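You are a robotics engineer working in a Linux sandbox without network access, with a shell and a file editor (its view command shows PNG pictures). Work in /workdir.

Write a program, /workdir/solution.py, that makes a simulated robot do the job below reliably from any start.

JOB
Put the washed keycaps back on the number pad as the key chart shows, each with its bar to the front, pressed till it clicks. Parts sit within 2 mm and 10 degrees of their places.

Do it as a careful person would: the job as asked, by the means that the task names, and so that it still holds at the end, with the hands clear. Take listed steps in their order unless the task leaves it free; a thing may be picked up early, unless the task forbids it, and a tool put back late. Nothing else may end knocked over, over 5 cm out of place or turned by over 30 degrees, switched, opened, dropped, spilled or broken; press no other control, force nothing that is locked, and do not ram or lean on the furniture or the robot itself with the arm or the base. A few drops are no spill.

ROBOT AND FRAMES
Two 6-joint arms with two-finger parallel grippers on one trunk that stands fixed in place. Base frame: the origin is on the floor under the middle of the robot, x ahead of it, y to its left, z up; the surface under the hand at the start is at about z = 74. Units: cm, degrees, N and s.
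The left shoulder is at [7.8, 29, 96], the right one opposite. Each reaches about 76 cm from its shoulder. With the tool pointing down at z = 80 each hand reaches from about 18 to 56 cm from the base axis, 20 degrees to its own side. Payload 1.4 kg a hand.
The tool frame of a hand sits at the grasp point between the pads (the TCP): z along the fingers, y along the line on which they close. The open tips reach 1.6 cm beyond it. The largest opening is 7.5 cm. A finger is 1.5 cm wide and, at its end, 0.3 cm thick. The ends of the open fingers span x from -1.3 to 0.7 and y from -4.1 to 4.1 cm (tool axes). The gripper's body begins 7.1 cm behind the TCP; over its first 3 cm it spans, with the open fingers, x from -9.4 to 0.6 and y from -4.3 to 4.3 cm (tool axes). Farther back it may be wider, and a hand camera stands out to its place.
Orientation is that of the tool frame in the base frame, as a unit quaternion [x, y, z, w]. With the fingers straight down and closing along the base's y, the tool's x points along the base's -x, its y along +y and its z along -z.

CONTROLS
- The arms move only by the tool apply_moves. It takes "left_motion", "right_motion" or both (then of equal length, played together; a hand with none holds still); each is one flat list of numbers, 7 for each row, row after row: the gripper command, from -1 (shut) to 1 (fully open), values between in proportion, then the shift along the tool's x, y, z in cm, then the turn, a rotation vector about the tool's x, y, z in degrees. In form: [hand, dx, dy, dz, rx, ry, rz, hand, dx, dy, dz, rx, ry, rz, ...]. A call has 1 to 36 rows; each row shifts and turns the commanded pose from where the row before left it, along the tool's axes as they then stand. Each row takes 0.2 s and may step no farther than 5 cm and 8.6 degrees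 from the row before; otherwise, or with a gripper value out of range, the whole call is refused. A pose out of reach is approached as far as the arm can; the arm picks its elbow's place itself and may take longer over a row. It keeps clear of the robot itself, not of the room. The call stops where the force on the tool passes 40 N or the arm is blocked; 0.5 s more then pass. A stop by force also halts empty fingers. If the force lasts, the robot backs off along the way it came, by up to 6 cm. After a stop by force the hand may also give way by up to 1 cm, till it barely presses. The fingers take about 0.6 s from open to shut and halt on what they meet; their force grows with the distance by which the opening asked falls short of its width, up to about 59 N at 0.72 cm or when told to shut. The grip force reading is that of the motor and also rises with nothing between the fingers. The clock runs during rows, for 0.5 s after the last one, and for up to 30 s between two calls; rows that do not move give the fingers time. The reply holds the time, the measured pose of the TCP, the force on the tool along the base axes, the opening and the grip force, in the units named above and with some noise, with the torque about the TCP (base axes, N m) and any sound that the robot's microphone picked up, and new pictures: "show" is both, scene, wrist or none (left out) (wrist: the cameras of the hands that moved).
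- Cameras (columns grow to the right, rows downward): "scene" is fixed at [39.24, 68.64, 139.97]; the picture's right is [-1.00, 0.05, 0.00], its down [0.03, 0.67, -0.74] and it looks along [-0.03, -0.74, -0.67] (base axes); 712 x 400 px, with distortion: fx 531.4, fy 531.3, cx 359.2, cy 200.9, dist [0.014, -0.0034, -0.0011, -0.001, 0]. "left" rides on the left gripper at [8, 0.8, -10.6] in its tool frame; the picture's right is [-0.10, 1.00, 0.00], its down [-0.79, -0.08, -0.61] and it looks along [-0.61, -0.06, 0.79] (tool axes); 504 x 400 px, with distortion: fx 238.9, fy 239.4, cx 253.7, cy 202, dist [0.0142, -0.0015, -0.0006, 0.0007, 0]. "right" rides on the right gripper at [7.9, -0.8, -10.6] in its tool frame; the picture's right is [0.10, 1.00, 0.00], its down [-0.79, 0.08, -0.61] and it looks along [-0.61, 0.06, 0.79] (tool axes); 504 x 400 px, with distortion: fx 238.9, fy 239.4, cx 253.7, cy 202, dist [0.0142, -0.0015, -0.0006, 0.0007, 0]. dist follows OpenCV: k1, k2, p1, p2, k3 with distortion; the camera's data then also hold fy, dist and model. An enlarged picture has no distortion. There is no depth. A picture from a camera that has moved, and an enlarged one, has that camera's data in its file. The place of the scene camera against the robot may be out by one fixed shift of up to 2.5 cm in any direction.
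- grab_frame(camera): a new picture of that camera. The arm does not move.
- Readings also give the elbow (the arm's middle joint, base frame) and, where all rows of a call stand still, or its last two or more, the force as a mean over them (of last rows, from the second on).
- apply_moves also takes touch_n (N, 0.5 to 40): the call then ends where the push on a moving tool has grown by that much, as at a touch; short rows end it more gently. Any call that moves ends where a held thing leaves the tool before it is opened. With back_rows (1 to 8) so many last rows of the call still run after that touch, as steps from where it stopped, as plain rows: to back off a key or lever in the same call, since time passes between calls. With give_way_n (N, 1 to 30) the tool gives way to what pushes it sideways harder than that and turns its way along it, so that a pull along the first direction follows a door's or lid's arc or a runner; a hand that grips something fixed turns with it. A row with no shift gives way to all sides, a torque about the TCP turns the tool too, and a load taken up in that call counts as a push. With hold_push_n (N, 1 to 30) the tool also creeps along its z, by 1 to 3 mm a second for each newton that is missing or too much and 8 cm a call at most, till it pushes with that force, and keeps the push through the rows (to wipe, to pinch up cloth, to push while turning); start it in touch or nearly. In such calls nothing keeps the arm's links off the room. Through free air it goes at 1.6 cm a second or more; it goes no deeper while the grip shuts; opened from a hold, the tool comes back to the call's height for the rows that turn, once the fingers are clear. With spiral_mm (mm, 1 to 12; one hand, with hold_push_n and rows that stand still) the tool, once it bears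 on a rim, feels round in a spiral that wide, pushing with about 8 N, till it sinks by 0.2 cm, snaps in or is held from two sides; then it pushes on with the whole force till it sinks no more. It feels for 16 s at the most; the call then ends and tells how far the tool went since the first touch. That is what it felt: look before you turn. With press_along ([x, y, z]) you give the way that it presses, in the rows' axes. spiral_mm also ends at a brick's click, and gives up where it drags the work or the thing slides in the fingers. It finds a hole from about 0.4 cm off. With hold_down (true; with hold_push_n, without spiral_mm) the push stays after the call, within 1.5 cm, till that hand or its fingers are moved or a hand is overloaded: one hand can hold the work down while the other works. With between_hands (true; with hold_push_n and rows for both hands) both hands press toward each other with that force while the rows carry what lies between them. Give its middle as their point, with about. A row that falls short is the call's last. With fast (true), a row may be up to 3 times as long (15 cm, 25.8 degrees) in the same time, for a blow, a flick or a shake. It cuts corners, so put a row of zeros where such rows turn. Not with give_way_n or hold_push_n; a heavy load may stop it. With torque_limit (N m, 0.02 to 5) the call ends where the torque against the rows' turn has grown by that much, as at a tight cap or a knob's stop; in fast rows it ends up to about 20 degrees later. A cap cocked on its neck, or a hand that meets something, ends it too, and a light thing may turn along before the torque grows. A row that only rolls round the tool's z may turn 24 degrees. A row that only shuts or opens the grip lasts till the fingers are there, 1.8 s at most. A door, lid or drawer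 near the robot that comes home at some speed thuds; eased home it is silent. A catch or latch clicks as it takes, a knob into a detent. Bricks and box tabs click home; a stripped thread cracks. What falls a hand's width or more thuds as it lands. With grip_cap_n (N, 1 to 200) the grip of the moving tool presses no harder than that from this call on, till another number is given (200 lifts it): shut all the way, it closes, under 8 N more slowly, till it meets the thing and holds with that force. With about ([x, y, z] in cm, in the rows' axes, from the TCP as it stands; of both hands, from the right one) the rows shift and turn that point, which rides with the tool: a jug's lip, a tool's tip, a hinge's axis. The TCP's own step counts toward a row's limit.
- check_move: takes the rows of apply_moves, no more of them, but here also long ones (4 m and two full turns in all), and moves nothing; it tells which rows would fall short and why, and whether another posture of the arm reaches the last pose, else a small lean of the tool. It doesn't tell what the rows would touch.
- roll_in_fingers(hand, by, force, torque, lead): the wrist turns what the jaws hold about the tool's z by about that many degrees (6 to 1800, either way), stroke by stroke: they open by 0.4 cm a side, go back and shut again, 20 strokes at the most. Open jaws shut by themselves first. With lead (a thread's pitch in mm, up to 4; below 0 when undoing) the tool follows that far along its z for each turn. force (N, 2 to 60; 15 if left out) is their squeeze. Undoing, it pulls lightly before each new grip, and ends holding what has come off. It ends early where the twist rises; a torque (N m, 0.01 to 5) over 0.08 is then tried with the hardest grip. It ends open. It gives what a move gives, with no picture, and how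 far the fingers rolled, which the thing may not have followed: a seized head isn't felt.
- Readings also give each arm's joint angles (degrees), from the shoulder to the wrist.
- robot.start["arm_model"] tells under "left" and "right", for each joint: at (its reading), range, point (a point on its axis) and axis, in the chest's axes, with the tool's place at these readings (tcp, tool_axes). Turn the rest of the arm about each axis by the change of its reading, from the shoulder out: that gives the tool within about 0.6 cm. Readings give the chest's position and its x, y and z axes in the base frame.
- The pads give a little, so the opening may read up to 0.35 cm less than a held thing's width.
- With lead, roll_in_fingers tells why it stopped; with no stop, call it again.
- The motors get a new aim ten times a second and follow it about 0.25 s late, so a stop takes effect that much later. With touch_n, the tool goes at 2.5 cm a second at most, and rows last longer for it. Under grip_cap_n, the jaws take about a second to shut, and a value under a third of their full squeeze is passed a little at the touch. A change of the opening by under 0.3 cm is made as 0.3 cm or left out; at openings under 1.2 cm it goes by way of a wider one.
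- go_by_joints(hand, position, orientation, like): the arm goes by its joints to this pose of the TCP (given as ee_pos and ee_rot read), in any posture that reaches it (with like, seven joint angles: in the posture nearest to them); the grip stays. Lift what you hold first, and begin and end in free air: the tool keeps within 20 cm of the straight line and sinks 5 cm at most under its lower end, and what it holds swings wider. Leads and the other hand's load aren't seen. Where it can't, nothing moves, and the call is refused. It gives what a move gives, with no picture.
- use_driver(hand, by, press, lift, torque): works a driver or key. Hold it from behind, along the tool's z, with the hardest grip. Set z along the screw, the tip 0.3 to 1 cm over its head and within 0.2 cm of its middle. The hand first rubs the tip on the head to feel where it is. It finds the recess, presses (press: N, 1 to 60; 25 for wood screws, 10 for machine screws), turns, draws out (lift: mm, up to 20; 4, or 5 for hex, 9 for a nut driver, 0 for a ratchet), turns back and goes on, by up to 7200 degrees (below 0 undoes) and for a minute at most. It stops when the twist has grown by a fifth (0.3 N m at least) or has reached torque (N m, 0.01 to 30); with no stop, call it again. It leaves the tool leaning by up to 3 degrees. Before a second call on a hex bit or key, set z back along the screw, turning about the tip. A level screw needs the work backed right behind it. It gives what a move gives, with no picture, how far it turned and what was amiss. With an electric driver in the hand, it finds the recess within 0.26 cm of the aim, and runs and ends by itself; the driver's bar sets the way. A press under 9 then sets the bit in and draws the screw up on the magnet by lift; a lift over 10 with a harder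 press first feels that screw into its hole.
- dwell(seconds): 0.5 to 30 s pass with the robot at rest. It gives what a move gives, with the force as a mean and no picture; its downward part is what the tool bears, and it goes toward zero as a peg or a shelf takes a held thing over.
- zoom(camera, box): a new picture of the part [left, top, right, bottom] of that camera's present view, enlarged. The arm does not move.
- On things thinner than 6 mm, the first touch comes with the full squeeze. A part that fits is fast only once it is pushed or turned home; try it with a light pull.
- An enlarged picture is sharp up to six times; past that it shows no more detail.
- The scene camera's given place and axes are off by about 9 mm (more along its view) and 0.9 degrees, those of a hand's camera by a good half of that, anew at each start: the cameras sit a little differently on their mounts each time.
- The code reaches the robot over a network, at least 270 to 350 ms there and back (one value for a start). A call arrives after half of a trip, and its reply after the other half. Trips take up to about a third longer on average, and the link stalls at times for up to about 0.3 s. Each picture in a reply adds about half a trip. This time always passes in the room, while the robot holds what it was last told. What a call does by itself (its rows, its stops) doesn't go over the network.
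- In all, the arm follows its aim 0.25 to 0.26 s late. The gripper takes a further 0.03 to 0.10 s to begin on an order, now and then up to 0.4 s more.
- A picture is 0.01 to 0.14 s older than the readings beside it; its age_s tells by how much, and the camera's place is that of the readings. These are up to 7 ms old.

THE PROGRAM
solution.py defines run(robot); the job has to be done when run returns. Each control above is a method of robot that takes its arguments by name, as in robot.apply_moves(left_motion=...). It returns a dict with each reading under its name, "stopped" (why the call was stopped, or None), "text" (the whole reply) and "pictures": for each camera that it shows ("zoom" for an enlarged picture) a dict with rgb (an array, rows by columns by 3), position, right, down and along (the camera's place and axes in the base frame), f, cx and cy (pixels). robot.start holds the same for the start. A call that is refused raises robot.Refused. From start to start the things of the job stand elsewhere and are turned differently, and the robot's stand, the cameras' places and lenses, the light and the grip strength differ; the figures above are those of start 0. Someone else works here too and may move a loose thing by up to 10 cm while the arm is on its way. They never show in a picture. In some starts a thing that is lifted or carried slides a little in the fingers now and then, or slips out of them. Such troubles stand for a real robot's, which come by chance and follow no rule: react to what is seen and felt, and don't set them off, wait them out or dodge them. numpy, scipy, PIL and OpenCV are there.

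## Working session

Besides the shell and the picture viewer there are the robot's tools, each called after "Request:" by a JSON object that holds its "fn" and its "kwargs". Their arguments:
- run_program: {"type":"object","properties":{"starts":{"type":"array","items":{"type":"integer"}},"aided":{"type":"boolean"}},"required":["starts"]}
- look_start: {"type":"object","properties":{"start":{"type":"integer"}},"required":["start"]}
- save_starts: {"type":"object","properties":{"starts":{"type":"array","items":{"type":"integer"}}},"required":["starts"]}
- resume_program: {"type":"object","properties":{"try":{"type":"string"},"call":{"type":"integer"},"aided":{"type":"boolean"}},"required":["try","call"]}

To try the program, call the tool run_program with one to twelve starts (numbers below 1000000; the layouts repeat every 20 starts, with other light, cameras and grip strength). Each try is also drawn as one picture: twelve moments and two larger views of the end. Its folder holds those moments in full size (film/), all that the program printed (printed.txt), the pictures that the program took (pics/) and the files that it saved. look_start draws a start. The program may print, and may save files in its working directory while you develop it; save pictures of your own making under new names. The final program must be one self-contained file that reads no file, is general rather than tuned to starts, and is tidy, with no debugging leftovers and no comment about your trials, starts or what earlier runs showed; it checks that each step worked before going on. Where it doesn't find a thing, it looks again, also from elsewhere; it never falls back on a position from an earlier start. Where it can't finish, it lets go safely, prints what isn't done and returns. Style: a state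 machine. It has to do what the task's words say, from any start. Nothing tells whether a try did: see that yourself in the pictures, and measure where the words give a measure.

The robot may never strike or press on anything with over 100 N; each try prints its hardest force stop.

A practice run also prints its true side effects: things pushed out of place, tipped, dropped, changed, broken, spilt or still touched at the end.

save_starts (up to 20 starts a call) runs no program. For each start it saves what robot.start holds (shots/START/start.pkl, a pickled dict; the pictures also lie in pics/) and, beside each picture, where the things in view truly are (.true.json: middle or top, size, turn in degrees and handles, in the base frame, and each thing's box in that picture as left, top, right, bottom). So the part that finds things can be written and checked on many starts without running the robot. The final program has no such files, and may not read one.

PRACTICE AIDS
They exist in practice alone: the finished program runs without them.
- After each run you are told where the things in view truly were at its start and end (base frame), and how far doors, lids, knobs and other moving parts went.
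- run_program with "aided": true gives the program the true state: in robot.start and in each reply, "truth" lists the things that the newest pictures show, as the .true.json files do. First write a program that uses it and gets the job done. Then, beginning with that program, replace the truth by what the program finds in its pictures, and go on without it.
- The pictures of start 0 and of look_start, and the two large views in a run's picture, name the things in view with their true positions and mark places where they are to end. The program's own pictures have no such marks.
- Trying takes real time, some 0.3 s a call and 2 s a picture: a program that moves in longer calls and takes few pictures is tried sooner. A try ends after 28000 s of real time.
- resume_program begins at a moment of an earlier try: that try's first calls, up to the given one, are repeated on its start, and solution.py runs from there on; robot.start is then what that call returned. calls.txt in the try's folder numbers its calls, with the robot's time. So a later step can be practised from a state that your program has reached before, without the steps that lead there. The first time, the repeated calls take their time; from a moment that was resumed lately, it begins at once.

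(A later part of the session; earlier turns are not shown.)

```bash
cd /workdir; ls; wc -l src/*; cat dev/build.sh; cat src/00_head* src/10_geometry* src/20_shapes*
```

```text
dev
pics
runs
shots
solution.py
src
start0
v
    9 src/00_head.py
  125 src/10_geometry.py
  140 src/20_shapes.py
   65 src/25_legends.py
  183 src/30_vision.py
  117 src/35_find.py
  126 src/37_fallen.py
  182 src/40_arm.py
  104 src/50_belief.py
  115 src/60_plan.py
  248 src/70_job.py
 1414 total
cd /workdir; cat src/[0-9]*.py dev/tools.py > solution.py; python3 -c "import solution"
"""Put the keycaps back on the number pad. Units: cm, degrees, N; poses are 4 x 4 matrices."""
from collections import Counter, namedtuple
from enum import Enum, auto
from functools import lru_cache, partial
from itertools import product

import cv2
import numpy as np
from scipy.spatial.transform import Rotation


# ---------------------------------------------------------------- geometry

inv, norm = np.linalg.inv, np.linalg.norm
UP = np.array([0.0, 0.0, 1.0])


def turn(degrees):
    return Rotation.from_rotvec(np.radians(degrees)).as_matrix()


def turn_of(R):
    return np.degrees(Rotation.from_matrix(R).as_rotvec())


def pose(position=(0, 0, 0), R=np.eye(3)):
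    T = np.eye(4)
    T[:3, :3], T[:3, 3] = R, position
    return T


def flat_pose(x, y, z, yaw):
    return pose([x, y, z], turn([0, 0, yaw]))


def yaw_of(T):
    return np.degrees(np.arctan2(T[1, 0] - T[0, 1], T[0, 0] + T[1, 1]))


def lean_of(T):
    return np.degrees(np.arccos(np.clip(T[2, 2], -1, 1)))


def angle_between(T, U):
    return np.degrees(np.arccos(np.clip((np.sum(T[:3, :3] * U[:3, :3]) - 1) / 2, -1, 1)))


def aligning(a, b):
    """The least turn that takes the direction a to b."""
    axis = np.cross(a, b)
    return turn(axis / max(norm(axis), 1e-12) * np.degrees(np.arctan2(norm(axis), np.dot(a, b))))


def wrap(degrees):
    return (degrees + 180) % 360 - 180


def twist(x):
    return pose(x[:3], turn(x[3:6]))


def twist_of(T):
    return np.r_[T[:3, 3], turn_of(T[:3, :3])]


def apply(T, points):
    return np.asarray(points) @ T[:3, :3].T + T[:3, 3]


def shifted(T, step):
    return pose(T[:3, 3] + step, T[:3, :3])


def pointing(yaw, tilt):
    """Tool axes with the fingers down, leaning away from the camera by tilt, the whole turned by yaw."""
    return turn([0, 0, yaw]) @ turn([0, -tilt, 0]) @ np.diag([-1.0, 1.0, -1.0])


class Chain:
    """Closed-form kinematics of one arm: azimuth, shoulder, elbow, wrist pitch, wrist yaw, roll."""

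    JOINTS = [0, 1, 3, 4, 5, 6]

    def __init__(self, start, hand):
        model = start['arm_model'][hand]
        origin, axes = np.array(start['chest position']), np.array(start['chest axes']).T
        point = np.array(model['point'])[self.JOINTS] @ axes.T + origin
        axis = np.array(model['axis'])[self.JOINTS] @ axes.T
        tool = pose(axes @ model['tcp'] + origin,
                    Rotation.from_matrix(axes @ np.array(model['tool_axes']).T).as_matrix())
        wrist = point[5] + axis[5] * ((point[4] - point[5]) @ axis[5])
        ahead = np.cross(axis[1], UP)
        side_view = np.array([[(p - point[0]) @ ahead, p[2]] for p in (*point[1:4], wrist)])
        self.base, self.shoulder = point[0][:2], side_view[0]
        self.links = norm(np.diff(side_view, axis=0), axis=1)
        self.wrist = apply(inv(tool), wrist)
        self.signs = np.sign([axis[0][2], 1, 1, 1, axis[4] @ np.cross(tool[:3, 2], axis[1]), axis[5] @ tool[:3, 2]])
        self.zero = self.angles(tool) - self.signs * np.array(model['at'])[self.JOINTS]
        self.limits = np.sort(np.array(model['range'])[self.JOINTS] * self.signs[:, None] + self.zero[:, None])

    def angles(self, T):
        """Joint angles for one or many tool poses; the elbow is straight where the arm is too short."""
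        R = T[..., :3, :3]
        w = T[..., :3, 3] + R @ self.wrist
        dx, dy = w[..., 0] - self.base[0], w[..., 1] - self.base[1]
        azimuth = np.arctan2(dy, dx)
        c, s = np.cos(azimuth)[..., None], np.sin(azimuth)[..., None]
        ahead, across = R[..., 0, :] * c + R[..., 1, :] * s, R[..., 1, :] * c - R[..., 0, :] * s
        yaw = np.arcsin(np.clip(across[..., 2], -1, 1))
        pitch = np.arctan2(ahead[..., 2], R[..., 2, 2]) % (2 * np.pi)
        roll = np.arctan2(across[..., 0], across[..., 1])
        upper, fore, hand = self.links
        r = np.hypot(dx, dy) - self.shoulder[0] - hand * np.sin(pitch)
        h = w[..., 2] - self.shoulder[1] - hand * np.cos(pitch)
        bend = (r * r + h * h - upper ** 2 - fore ** 2) / (2 * upper * fore)
        elbow = np.arccos(np.clip(bend, -1, 1))
        shoulder = np.arctan2(r, h) - np.arctan2(fore * np.sin(elbow), upper + fore * np.cos(elbow))
        return np.degrees(np.stack([azimuth, shoulder, elbow, pitch - shoulder - elbow, yaw, roll], -1))

    def tool(self, q):
        lean = np.cumsum(q[1:4])
        r = self.shoulder[0] + np.sin(np.radians(lean)) @ self.links
        h = self.shoulder[1] + np.cos(np.radians(lean)) @ self.links
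        R = Rotation.from_euler('ZYX', [q[0], lean[2], -q[4]], degrees=True).as_matrix() @ turn([0, 0, q[5]])
        azimuth = np.radians(q[0])
        wrist = np.array([self.base[0] + r * np.cos(azimuth), self.base[1] + r * np.sin(azimuth), h])
        return pose(wrist - R @ self.wrist, R)

    def jacobian(self, q, point=(0, 0, 0)):
        """Shift of a point of the tool (cm) and turn (degrees) in base axes, for each degree of each joint."""
        T = self.tool(q)
        moved = [self.tool(q + 0.01 * e) for e in np.eye(6)]
        return np.array([np.r_[apply(U, point) - apply(T, point), turn_of(U[:3, :3] @ T[:3, :3].T)]
                         for U in moved]).T / 0.01


# ---------------------------------------------------------------- what the things look like

# The key chart: column and row (from the back) of each cap's middle.
CHART = {'lock': (0, 0), 'slash': (1, 0), 'star': (2, 0), 'minus': (3, 0),
         'seven': (0, 1), 'eight': (1, 1), 'nine': (2, 1), 'plus': (3, 1.5),
         'four': (0, 2), 'five': (1, 2), 'six': (2, 2),
         'one': (0, 3), 'two': (1, 3), 'three': (2, 3), 'enter': (3, 3.5),
         'zero': (0.5, 4), 'dot': (2, 4)}
TEAL = ('lock', 'slash', 'star', 'minus', 'plus')
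PITCH = 1.905
SPOT = {key: np.array([(c - 1.5) * PITCH, (2 - r) * PITCH, 0]) for key, (c, r) in CHART.items()}
EXTRA = {key: np.array([c % 1, r % 1]) * PITCH for key, (c, r) in CHART.items()}
CAP_FOOT, CAP_TOP, CAP_HEIGHT, PRINT_Z, WALL = 0.911, 0.701, 1.056, 1.125, 0.137
MIDDLE = UP * CAP_HEIGHT / 2
CAP_SIDES = np.array([[0, 1, 0.21], [-1, 0, 0.21], [0, -1, 0.21], [1, 0, 0.21]])
PAD_HALF, PLATE_HALF = np.array([4.673, 5.625]), np.array([3.903, 4.854])
PLATE_Z, SLIDER_Z, STEM_Z = 1.255, 1.85, 2.21
RIM_Z, REST_Z, SEAT_Z = 1.85, 1.616, 1.5  # a cap's foot: on top of its stem, slipped over it, pressed home
TIP_Z = 1.6
NOTHING = np.zeros((0, 6, 4))

ANY, BRIGHT, DARK, RED, BLUE = range(5)
CHANNEL = np.array([[0, 0, 0], [0.5, 0.3, 0.2], [-0.5, -0.3, -0.2], [1, 0, 0], [-1, 0, 0.9]])


def rectangle(half, z):
    return np.c_[np.array([[1, 1], [-1, 1], [-1, -1], [1, -1]]) * half, np.full(4, z)]


def rounded(half, radius, z):
    arc = np.radians(np.arange(4)[:, None] * 90 + np.arange(4) * 30).ravel()
    return np.repeat(rectangle(np.subtract(half, radius), z), 4, 0) + radius * np.c_[np.cos(arc), np.sin(arc), 0 * arc]


def edge_marks(line, kind, step, closed=True):
    """Marks along an outline that has its inside on the left: rows of point, direction and kind."""
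    line = np.vstack([line, line[:1]]) if closed else np.asarray(line)
    sides = np.diff(line, axis=0)
    ends = np.r_[0, np.cumsum(norm(sides, axis=1))]
    count = max(2, int(ends[-1] / step))
    at = (np.arange(count) + 0.5) * ends[-1] / count
    i = np.searchsorted(ends, at) - 1
    along = sides[i] / norm(sides[i], axis=1)[:, None]
    return np.c_[line[i] + along * (at - ends[i])[:, None], along, np.full(count, kind)]


def moved_marks(T, marks):
    return np.c_[apply(T, marks[:, :3]), marks[:, 3:6] @ T[:3, :3].T, marks[:, 6]]


def frustum(half0, z0, half1, z1):
    """A tapered box as six bounding planes."""
    half0, half1 = np.broadcast_to(half0, 2), np.broadcast_to(half1, 2)
    sx, sy = (half0 - half1) / (z1 - z0)
    return np.array([[1, 0, sx, -half0[0] - sx * z0], [-1, 0, sx, -half0[0] - sx * z0],
                     [0, 1, sy, -half0[1] - sy * z0], [0, -1, sy, -half0[1] - sy * z0],
                     [0, 0, 1, -z1], [0, 0, -1, z0]])


def finger_bodies(opening, margin=0.06):
    """The gripper's body and its fingers in the tool frame, as sets of bounding planes."""
    bodies = [frustum([6, 9], -12, [6, 9], -6.2) @ pose([5.2, 0, 0])]
    for side in (1, -1):
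        for thick, flare in ((0.31, 0.2), (-0.3, 0.44)):
            bodies.append([[0, -side, 0, opening / 2 - margin],
                           [0, side, flare, -opening / 2 - thick - flare * TIP_Z - margin],
                           [1, 0, 0, -0.6 - margin], [-1, 0, 0.9, -0.54 - 0.9 * TIP_Z - margin],
                           [0, 0, 1, -TIP_Z - margin], [0, 0, -1, -9]])
    return np.array(bodies)


def finger_marks(opening):
    """The outlines of both fingertips as the hand's camera sees them, in the tool frame."""
    parts = [[(-0.4, 0, 1.55), (0.45, 0, 1.55)], [(0.53, 0.04, 1.55), (0.53, 0.08, 1.55)],
             [(0.56, 0.15, 1.59), (0.56, 0.24, 1.59)], [(0.54, 0.33, 1.45), (0.54, 0.72, -0.6)]]
    marks = []
    for side in (1, -1):
        for part in parts:
            line = (np.array(part) + [0, opening / 2, 0]) * [1, side, 1]
            marks.append(edge_marks(line[::-side], DARK, 0.03 if abs(part[0][1] - 0.1) < 0.08 else 0.1, False))
    return np.vstack(marks)


def legend(key):
    """The outlines of a cap's print, bar included, in cm from the middle of its top."""
    outlines = [np.array(part.split(), float).reshape(-1, 2) / 250 for part in LEGENDS[key].split('|')]
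    return outlines + [rectangle([0.3, 0.05], 0)[:, :2] - [0, 0.463]]


@lru_cache(None)
def legend_marks(key):
    kind = BRIGHT if key in TEAL else DARK
    return np.vstack([edge_marks(np.c_[line, np.full(len(line), PRINT_Z)], kind, 0.05) for line in legend(key)])


@lru_cache(None)
def cap_corners(key):
    foot, top = CAP_FOOT + EXTRA[key], CAP_TOP + EXTRA[key]
    return np.vstack([rounded(foot, 0.112, 0), rounded(top + 0.049, 0.156, 0.903), rounded(top, 0.107, CAP_HEIGHT)])


@lru_cache(None)
def wire_frame(key):
    """Marks on all edges of a cap, each followed by the normals of the two faces that meet there."""
    foot, top = rectangle(CAP_FOOT + EXTRA[key] - 0.01, 0), rectangle(CAP_TOP + EXTRA[key] + 0.01, CAP_HEIGHT - 0.02)
    parts = []
    for k, side in enumerate(CAP_SIDES):
        for line, face in (([foot[k], foot[k - 3]], -UP), ([top[k], top[k - 3]], UP), ([foot[k], top[k]], CAP_SIDES[k - 1])):
            marks = edge_marks(line, ANY, 0.16, False)
            parts.append(np.c_[marks, np.tile(np.r_[side, face], (len(marks), 1))])
    return np.vstack(parts)


@lru_cache(None)
def hollow_marks(key):
    """What shows from below: the inner edge of the rim, and the socket."""
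    squares = ((CAP_FOOT - WALL + EXTRA[key], 0, DARK), ([0.39, 0.39], 0.37, BRIGHT), ([0.21, 0.21], 0.37, DARK))
    return np.vstack([edge_marks(rectangle(half, z)[::-1], kind, 0.06) for half, z, kind in squares])


def hollow_in_view(key, marks, eye):
    """Which of the marks inside a cap show through its open foot to an eye (... by 3, in the cap's frame)."""
    eye = eye[..., None, :]
    at = marks[:, :2] + (eye[..., :2] - marks[:, :2]) * marks[:, 2:3] / np.maximum(marks[:, 2:3] - eye[..., 2:], 0.1)
    return np.all(np.abs(at) < CAP_FOOT - WALL + EXTRA[key] + 0.01, -1) & (eye[..., 2] < -0.2 * norm(eye, axis=-1))


def cap_body(key, margin=0.06):
    return frustum(CAP_FOOT + EXTRA[key] + margin, -margin, CAP_TOP + EXTRA[key] + margin, CAP_HEIGHT + margin)


PAD_CORNERS = np.vstack([rounded(PAD_HALF, 0.19, 0), rounded(PAD_HALF, 0.19, 1.09), rounded(PAD_HALF - 0.136, 0.05, 1.226)])
PLATE_MARKS = edge_marks(rectangle(PLATE_HALF, PLATE_Z), DARK, 0.15)
CROSS = np.vstack([np.array([[0.206, 0.071, STEM_Z], [0.071, 0.071, STEM_Z], [0.071, 0.206, STEM_Z]])
                   @ turn([0, 0, -90 * k]) for k in range(4)])
SWITCH_MARKS = np.vstack([edge_marks(rectangle([0.349, 0.269], SLIDER_Z), RED, 0.1), edge_marks(CROSS, RED, 0.137),
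                          edge_marks(rectangle(0.522, SLIDER_Z - 0.01), BRIGHT, 0.26)])
SWITCH_BODIES = np.array([frustum(0.76, PLATE_Z - 0.1, 0.58, SLIDER_Z - 0.03), frustum(0.25, SLIDER_Z - 0.1, 0.25, STEM_Z - 0.01)])
```

```bash
cd /workdir; cat src/30_vision* src/35_find*
```

```text
# ---------------------------------------------------------------- pictures

class Picture:
    """An undistorted picture. Poses handed to its methods lead into the camera's frame."""

    def __init__(self, shot):
        self.f, self.centre = shot['f'], np.array([shot['cx'], shot['cy']])
        self.matrix = np.array([[self.f, 0, shot['cx']], [0, self.f, shot['cy']], [0, 0, 1]])
        rgb = np.ascontiguousarray(shot['rgb'])
        if shot.get('dist') is not None:
            lens = self.matrix.copy()
            lens[1, 1] = shot.get('fy', self.f)
            rgb = cv2.undistort(rgb, lens, np.array(shot['dist'], float), None, self.matrix)
        self.rgb = rgb.astype(np.float32)
        self.size = np.array(rgb.shape[1::-1])
        axes = np.array([shot['right'], shot['down'], shot['along']]).T
        self.place = pose(shot['position'], Rotation.from_matrix(axes).as_matrix())

    def pixels(self, points):
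        return points[..., :2] / np.maximum(points[..., 2:], 0.1) * self.f + self.centre

    def inside(self, uv, border=0):
        return np.all((uv >= border) & (uv <= self.size - 1 - border), -1)

    def on_plane(self, T, uv, z):
        """Where the pixels' rays meet the plane at height z of the frame T."""
        back = inv(T)
        rays = np.concatenate([(uv - self.centre) / self.f, np.ones(uv.shape[:-1] + (1,))], -1) @ back[:3, :3].T
        return back[:3, 3] + rays * (z - back[2, 3]) / np.minimum(rays[..., 2:], -1e-3)

    def colours(self, uv, image=None):
        uv = uv.astype(np.float32)
        return cv2.remap(self.rgb if image is None else image, uv[..., 0], uv[..., 1], cv2.INTER_CUBIC,
                         borderMode=cv2.BORDER_REPLICATE)

    def outline(self, T, corners, step):
        """Marks along the silhouette of a convex thing."""
        uv = self.pixels(apply(T, corners)).astype(np.float32)
        return edge_marks(corners[cv2.convexHull(uv, clockwise=True, returnPoints=False)[:, 0]], ANY, step)

    def normals(self, T, marks):
        """The marks' pixels, and the directions in the picture that lead to their inner sides."""
        uv = self.pixels(apply(T, marks[:, :3]))
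        along = self.pixels(apply(T, marks[:, :3] + 0.01 * marks[:, 3:6])) - uv
        return uv, along[:, ::-1] * [1, -1] / np.maximum(norm(along, axis=1), 1e-9)[:, None]

    def sees(self, T, points, bodies):
        """Which points lie in the picture and behind none of the bodies (given in the points' frame)."""
        seen = self.inside(self.pixels(apply(T, points)), 4)
        planes = np.asarray(bodies, np.float32).reshape(-1, 6, 4)
        here = planes[..., :3] @ points.T.astype(np.float32) + planes[..., 3:]
        change = (planes[..., :3] @ inv(T)[:3, 3] + planes[..., 3]).astype(np.float32)[..., None] - here
        cross = -here / np.where(change == 0, 1e-9, change)
        enters, leaves = np.where(change < 0, cross, 0).max(1), np.where(change >= 0, cross, 1).min(1)
        return seen & ~(np.maximum(enters, 0) + 1e-4 < np.minimum(leaves, 1)).any(0)

    def visible(self, T, marks, bodies):
        return marks[self.sees(T, marks[:, :3], bodies)]

    def top_view(self, T, half, scale, bodies):
        """The plane z = 0 of the frame T seen from above: colours, what is in view, and the points."""
        x, y = (np.arange(-h * scale, h * scale + 0.5) / scale for h in np.broadcast_to(half, 2))
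        points = np.dstack([*np.meshgrid(x, y), np.zeros((len(y), len(x)))])
        seen = self.sees(T, points.reshape(-1, 3), bodies @ T).reshape(points.shape[:2])
        excess = self.f / norm(T[:3, 3]) / scale
        smooth = cv2.GaussianBlur(self.rgb, (0, 0), 0.4 * excess) if excess > 1.5 else self.rgb
        return np.maximum(self.colours(self.pixels(apply(T, points)), smooth), 0), seen, points

    def edges(self, uv, normals, kinds, reach):
        """Offset along each normal to the best edge of its kind, its strength, and which side is the brighter."""
        at = np.arange(-reach - 2, reach + 2.01, 0.5)
        line = uv[:, None] + at[:, None] * normals[:, None]
        profile = sum(self.colours(line + (k * normals[:, ::-1] * [1, -1])[:, None]) for k in (-1, 0, 1)) / 3
        slope = profile[:, 4:] - profile[:, :-4] + profile[:, 3:-1] - profile[:, 1:-3]
        s, at = contrast(slope, kinds), at[2:-2]
        peak = (s[:, 1:-1] >= s[:, :-2]) & (s[:, 1:-1] > s[:, 2:])
        rating = np.where(peak, s[:, 1:-1], 0) * np.exp(-0.5 * (at[1:-1] / (0.8 * reach)) ** 2)
        best, rows = rating.argmax(1) + 1, np.arange(len(uv))
        before, top, after = (s[rows, best + k] for k in (-1, 0, 1))
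        fine = np.clip(0.5 * (before - after) / np.minimum(before - 2 * top + after, -1e-6), -1, 1)
        grey = profile.mean(2) + 10
        outer, inner = grey[rows, np.maximum(best - 2, 0)], grey[rows, np.minimum(best + 6, grey.shape[1] - 1)]
        return at[best] + 0.5 * fine, np.where(rating.max(1) > 0, top, 0), np.tanh(3 * (inner - outer) / (inner + outer))

    def slide(self, T, marks, reach):
        """The pose T shifted across the view by up to reach cm to where the marks suit the picture best."""
        if len(marks) < 10:
            return T
        depth = apply(T, marks[:, :3])[:, 2].mean()
        step = max(1, int(round(0.035 * self.f / depth)))
        smooth = cv2.GaussianBlur(np.log(self.rgb + 20), (0, 0), 0.6 * step + 0.3)
        gx, gy = (cv2.Sobel(smooth, -1, *d, scale=step / 4) for d in ((1, 0), (0, 1)))
        marks = marks[np.linspace(0, len(marks) - 1, min(len(marks), 260)).astype(int)]
        uv, normals = self.normals(T, marks)
        count = int(reach * self.f / depth / step) + 1
        span = np.arange(-count, count + 1) * step
        score = np.zeros((len(span), len(span)))
        for (u, v), n, kind in zip(np.round(uv).astype(int), normals.astype(np.float32), marks[:, 6].astype(int)):
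            window = np.ix_(np.clip(v + span, 0, self.size[1] - 1), np.clip(u + span, 0, self.size[0] - 1))
            slope = (gx[window] * n[0] + gy[window] * n[1]).reshape(1, -1, 3)
            score += np.clip(contrast(slope, np.array([kind])), -0.25, 0.25).reshape(score.shape) * (0.5 if kind == ANY else 1)
        row, column = np.unravel_index(score.argmax(), score.shape)
        return shifted(T, np.array([span[column], span[row], 0]) * depth / self.f)

    def fit(self, T, marks_at, prior, spread, reach=0.15):
        """Refine a pose on the picture's edges. Gives the pose, the share of marks met and the covariance."""
        weight = np.diag(1.0 / np.square(spread))
        share, hessian, marks = 0.0, weight, None
        for k, part in enumerate((1, 0.8, 0.6, 0.4, 0.25, 0, 0, 0)):
            if k in (0, 4):
                marks = marks_at(T)
            if len(marks) < 10:
                return T, 0.0, inv(weight)
            uv, normals = self.normals(T, marks)
            X, kinds = apply(T, marks[:, :3]), marks[:, 6].astype(int)
            pixels = max(2.0, np.ceil(part * reach * self.f / X[:, 2].mean()))
            miss, strength, brighter = self.edges(uv, normals, kinds, pixels)
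            pull = np.c_[normals, -(normals * X[:, :2]).sum(1) / X[:, 2]] * self.f / X[:, 2:] @ T[:3, :3]
            J = np.c_[pull, np.radians(np.cross(marks[:, :3], pull)), -brighter]
            sure = np.clip((strength - 4) / 16, 0, 1)
            step = np.zeros(7)
            for _ in range(3):
                w = sure / (1 + np.square((miss - J @ step) / max(0.6, pixels / 4))) ** 2 / 0.5 ** 2
                hessian = J.T @ (J * w[:, None]) + np.pad(weight, (0, 1)) + np.diag([0] * 6 + [20])
                step = np.linalg.solve(hessian, J.T @ (w * miss) + np.r_[weight @ twist_of(inv(T) @ prior), 0])
            T = T @ twist(step)
            met = (np.abs(miss - J @ step) < 1.0) & (strength > 6)
            share = met[kinds != ANY].mean() if np.sum(kinds != ANY) >= 10 else met.mean()
        return T, share, inv(hessian)[:6, :6]

    def match(self, guess, marks_at, spread, search):
        """Slide and fit in turn for as long as that helps."""
        best = guess, 0.0, np.diag(np.square(spread))
        for reach in (search, 0.35, 0.35):
            fit = self.fit(self.slide(best[0], marks_at(best[0]), reach), marks_at, guess, spread)
            gain, best = fit[1] - best[1], max(best, fit, key=lambda fit: fit[1])
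            if gain < 0.03 or best[1] > 0.92:
                break
        return best


def contrast(slope, kinds):
    """Edge strength from colour slopes (marks by steps by 3): signed by kind, or of any sign and hue."""
    grey = slope.mean(2)
    either = np.sqrt(grey ** 2 + 6 * np.square(slope - grey[..., None]).mean(2))
    return np.where((kinds == ANY)[:, None], either, np.einsum('nkc,nc->nk', slope, CHANNEL[kinds]))


def cap_marks(picture, key, others, T, printed=True):
    """What shows of a cap at T. others: bodies in the camera's frame that may hide parts of it."""
    eye, hollow = inv(T)[:3, 3], hollow_marks(key)
    marks = [picture.outline(T, cap_corners(key), 0.06), hollow[hollow_in_view(key, hollow, eye)]]
    if printed and eye[2] > 0.3 * norm(eye):
        marks.append(legend_marks(key))
    return picture.visible(T, np.vstack(marks), others @ T)


def fit_cap(picture, key, guess, others, spread, search):
    return picture.match(guess, partial(cap_marks, picture, key, others), spread, search)


def fit_pad(picture, guess, seated, others, spread, search):
    """Fit the pad near a guess. seated: the caps on it, with their poses in its frame."""
    bare = [pose(SPOT[key]) for key in CHART if key not in seated]
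    own = np.array([body @ inv(T) for T in bare for body in SWITCH_BODIES]
                   + [cap_body(key) @ inv(T) for key, T in seated.items()])
    tops = np.array([cap_body(key, -0.01) @ inv(T) for key, T in seated.items()]).reshape(-1, 6, 4)
    fixed = np.vstack([PLATE_MARKS] + [moved_marks(T, SWITCH_MARKS) for T in bare])
    prints = np.vstack([np.zeros((0, 7))] + [moved_marks(T, legend_marks(key)[::2]) for key, T in seated.items()])

    def marks_at(T):
        low = np.vstack([fixed, picture.outline(T, PAD_CORNERS, 0.2)])
        return np.vstack([picture.visible(T, low, np.vstack([own, others @ T])),
                          picture.visible(T, prints, np.vstack([tops, others @ T]))])

    best, last = picture.match(guess, marks_at, spread, search), 0.3
    while last < best[1] < 0.92:  # the rows of switches look alike, so try the neighbouring ones
        T, last = best[0], best[1] + 0.02
        for step in ((PITCH, 0, 0), (-PITCH, 0, 0), (0, PITCH, 0), (0, -PITCH, 0)):
            best = max(best, picture.match(T @ pose(step), marks_at, spread, 0.2), key=lambda fit: fit[1])
    return best


# ---------------------------------------------------------------- finding things without a guess

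PAD_SHARE, CAP_SHARE = 0.8, 0.7  # the share of a thing's edges that a sound fit meets
LIKENESS = 0.8  # the correlation that a print reaches with its own template


def peaks(score, radius, floor):
    """Rows and columns of the local maxima above floor, best first."""
    size = 2 * int(radius) + 1
    disc = cv2.getStructuringElement(cv2.MORPH_ELLIPSE, (size, size))
    found = np.argwhere((score >= cv2.dilate(score, disc)) & (score > floor))
    return found[np.argsort(-score[tuple(found.T)])]


def mean_over(kernel, image, seen):
    """The mean of what is in view under a kernel, and the share of the kernel that is in view."""
    kernel, seen = np.float32(kernel / kernel.sum()), seen.astype(np.float32)
    share = cv2.filter2D(seen, -1, kernel, borderType=cv2.BORDER_CONSTANT)
    return cv2.filter2D(image * seen, -1, kernel, borderType=cv2.BORDER_CONSTANT) / np.maximum(share, 0.05), share


def pad_guesses(picture, camera, bodies):
    """Likely poses of the pad in the room: where a dark frame of its size lies on the lighter table."""
    area, scale = pose([50, 5, PAD_Z + 0.8]), 3
    colours, seen, points = picture.top_view(inv(camera) @ area, [28, 40], scale, bodies)
    red = np.log(colours[..., 0] + 10)
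    grid = np.dstack(np.meshgrid(*[np.arange(-9 * scale, 9 * scale + 1) / scale] * 2))
    yaws, scores = np.arange(0, 180, 7.5), []
    for yaw in yaws:
        local = grid @ turn([0, 0, yaw])[:2, :2]
        beyond = np.abs(local) - PAD_HALF
        rim, outside = np.abs(beyond.max(2) + 0.6) < 0.6, np.abs(beyond.max(2) - 0.9) < 0.7
        steps = []
        for axis, sign in ((0, 1), (0, -1), (1, 1), (1, -1)):
            side = (beyond.argmax(2) == axis) & (local[..., axis] * sign > 0)
            (inner, in_view), (outer, out_view) = (mean_over(part & side, red, seen) for part in (rim, outside))
            steps.append(np.clip(outer - inner, -0.5, 1.2) * np.clip(3 * np.minimum(in_view, out_view), 0, 1))
        scores.append(np.mean(steps, 0) + 0.5 * np.min(steps, 0))
    scores = np.array(scores)
    return [flat_pose(*apply(area, points[r, c])[:2], PAD_Z, yaws[scores[:, r, c].argmax()])
            for r, c in peaks(scores.max(0), 4 * scale, 0.25)]


def cap_guesses(picture, camera, bodies):
    """Likely places of caps in the room, best first: small patches that stand out from a plain surround."""
    area, scale = pose([48, 5, TABLE_Z + 0.6]), 5
    colours, seen, points = picture.top_view(inv(camera) @ area, [30, 50], scale, bodies)
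    level = np.log(colours + 15)
    rounded_level = np.uint8(np.clip((level - 2.7) * 85, 0, 255))
    rounded_level[~seen] = np.median(rounded_level[seen], 0) if seen.any() else 0
    change = level - (cv2.medianBlur(rounded_level, 6 * scale + 1) / 85 + 2.7)
    grey = change.mean(2, keepdims=True)
    odd = np.float32(np.sqrt(grey[..., 0] ** 2 + 6 * np.square(change - grey).mean(2)))
    radius = np.hypot(*np.meshgrid(*[np.arange(-4 * scale, 4 * scale + 1) / scale] * 2))
    middle, in_view = mean_over(np.exp(-0.5 * (radius / 0.7) ** 2), np.minimum(odd, 0.9), seen)
    busy, _ = mean_over((radius > 2.2) & (radius < 3.2), np.float32(odd > 0.12), seen)
    steps = np.round([turn([0, 0, yaw])[:2, 0] * 2.8 * scale for yaw in range(0, 180, 15)]).astype(int)
    ridge = np.max([np.minimum(np.roll(middle, step, (0, 1)), np.roll(middle, -step, (0, 1))) for step in steps], 0)
    rating = np.minimum(middle - 1.3 * ridge, 0.15) * (1 - busy) * (in_view > 0.8)
    found = [tuple(at) for at in peaks(middle * (in_view > 0.3), 2.2 * scale, 0.06) if rating[tuple(at)] > 0.03]
    return [apply(area, points[at]) for at in sorted(found, key=lambda at: -rating[at])]


def catch_pad(picture, guess, seated, others):
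    """Fit the pad from a rough guess that may also be turned by quarter turns."""
    def marks_at(T):
        return picture.visible(T, edge_marks(rectangle(PAD_HALF - 0.03, 1.12), BLUE, 0.25), others @ T)

    best = guess, 0.0, np.eye(6)
    for yaw in (0, 90, 20, -20):
        T = start = guess @ flat_pose(0, 0, 0, yaw)
        for reach in (2.0, 0.8, 0.3):
            T = picture.fit(T, marks_at, start, [2, 2, 2, 3, 3, 20], reach)[0]
        for half_turn in (0, 180):
            fit = fit_pad(picture, T @ flat_pose(0, 0, 0, half_turn), seated, others, [1, 1, 1, 4, 4, 4], 2.2)
            best = max(best, fit, key=lambda fit: fit[1])
        if best[1] > PAD_SHARE:
            break
    return best


PRINT_SCALE, PRINT_YAWS = 24, range(0, 360, 6)
PRINT_DISC = cv2.getStructuringElement(cv2.MORPH_ELLIPSE, (31, 31)) > 0


def standardised(rows):
    rows = rows - rows.mean(-1, keepdims=True)
    return rows / (norm(rows, axis=-1, keepdims=True) + 1e-3)


@lru_cache(None)
def print_templates(key):
    """The middle of a cap's top as top_view would show it, one row of pixels for each yaw."""
    size, rows = 4 * len(PRINT_DISC), []
    for yaw in PRINT_YAWS:
        outlines = [line @ turn([0, 0, -yaw])[:2, :2] * 4 * PRINT_SCALE + (size - 1) / 2 for line in legend(key)]
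        ink = cv2.fillPoly(np.zeros((size, size), np.uint8), [np.int32(line * 16) for line in outlines], 255, cv2.LINE_AA, 4)
        ink = cv2.resize(np.float32(ink), PRINT_DISC.shape, interpolation=cv2.INTER_AREA)
        rows.append(cv2.GaussianBlur(ink, (0, 0), 0.8)[PRINT_DISC])
    return standardised(np.array(rows)) * (1 if key in TEAL else -1)


def read_print(picture, camera, point, keys=CHART, reach=1.2):
    """Which cap stands upright near a point of the table: (likeness, key, pose in the room), best first."""
    plane = pose([*point[:2], TABLE_Z + PRINT_Z])
    colours, _, points = picture.top_view(inv(camera) @ plane, 0.625 + reach, PRINT_SCALE, NOTHING)
    grey = cv2.GaussianBlur(colours @ np.float32(CHANNEL[BRIGHT]), (0, 0), 0.5)
    patches = standardised(np.lib.stride_tricks.sliding_window_view(grey, PRINT_DISC.shape)[..., PRINT_DISC])
    results = []
    for key in keys:
        likeness = (patches.reshape(-1, patches.shape[2]) @ print_templates(key).T).reshape(*patches.shape[:2], -1)
        row, column, k = np.unravel_index(likeness.argmax(), likeness.shape)
        x, y, _ = apply(plane, points[row + len(PRINT_DISC) // 2, column + len(PRINT_DISC) // 2])
        results.append((likeness.max(), key, flat_pose(x, y, TABLE_Z, PRINT_YAWS[k])))
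    return sorted(results, key=lambda result: -result[0])
```

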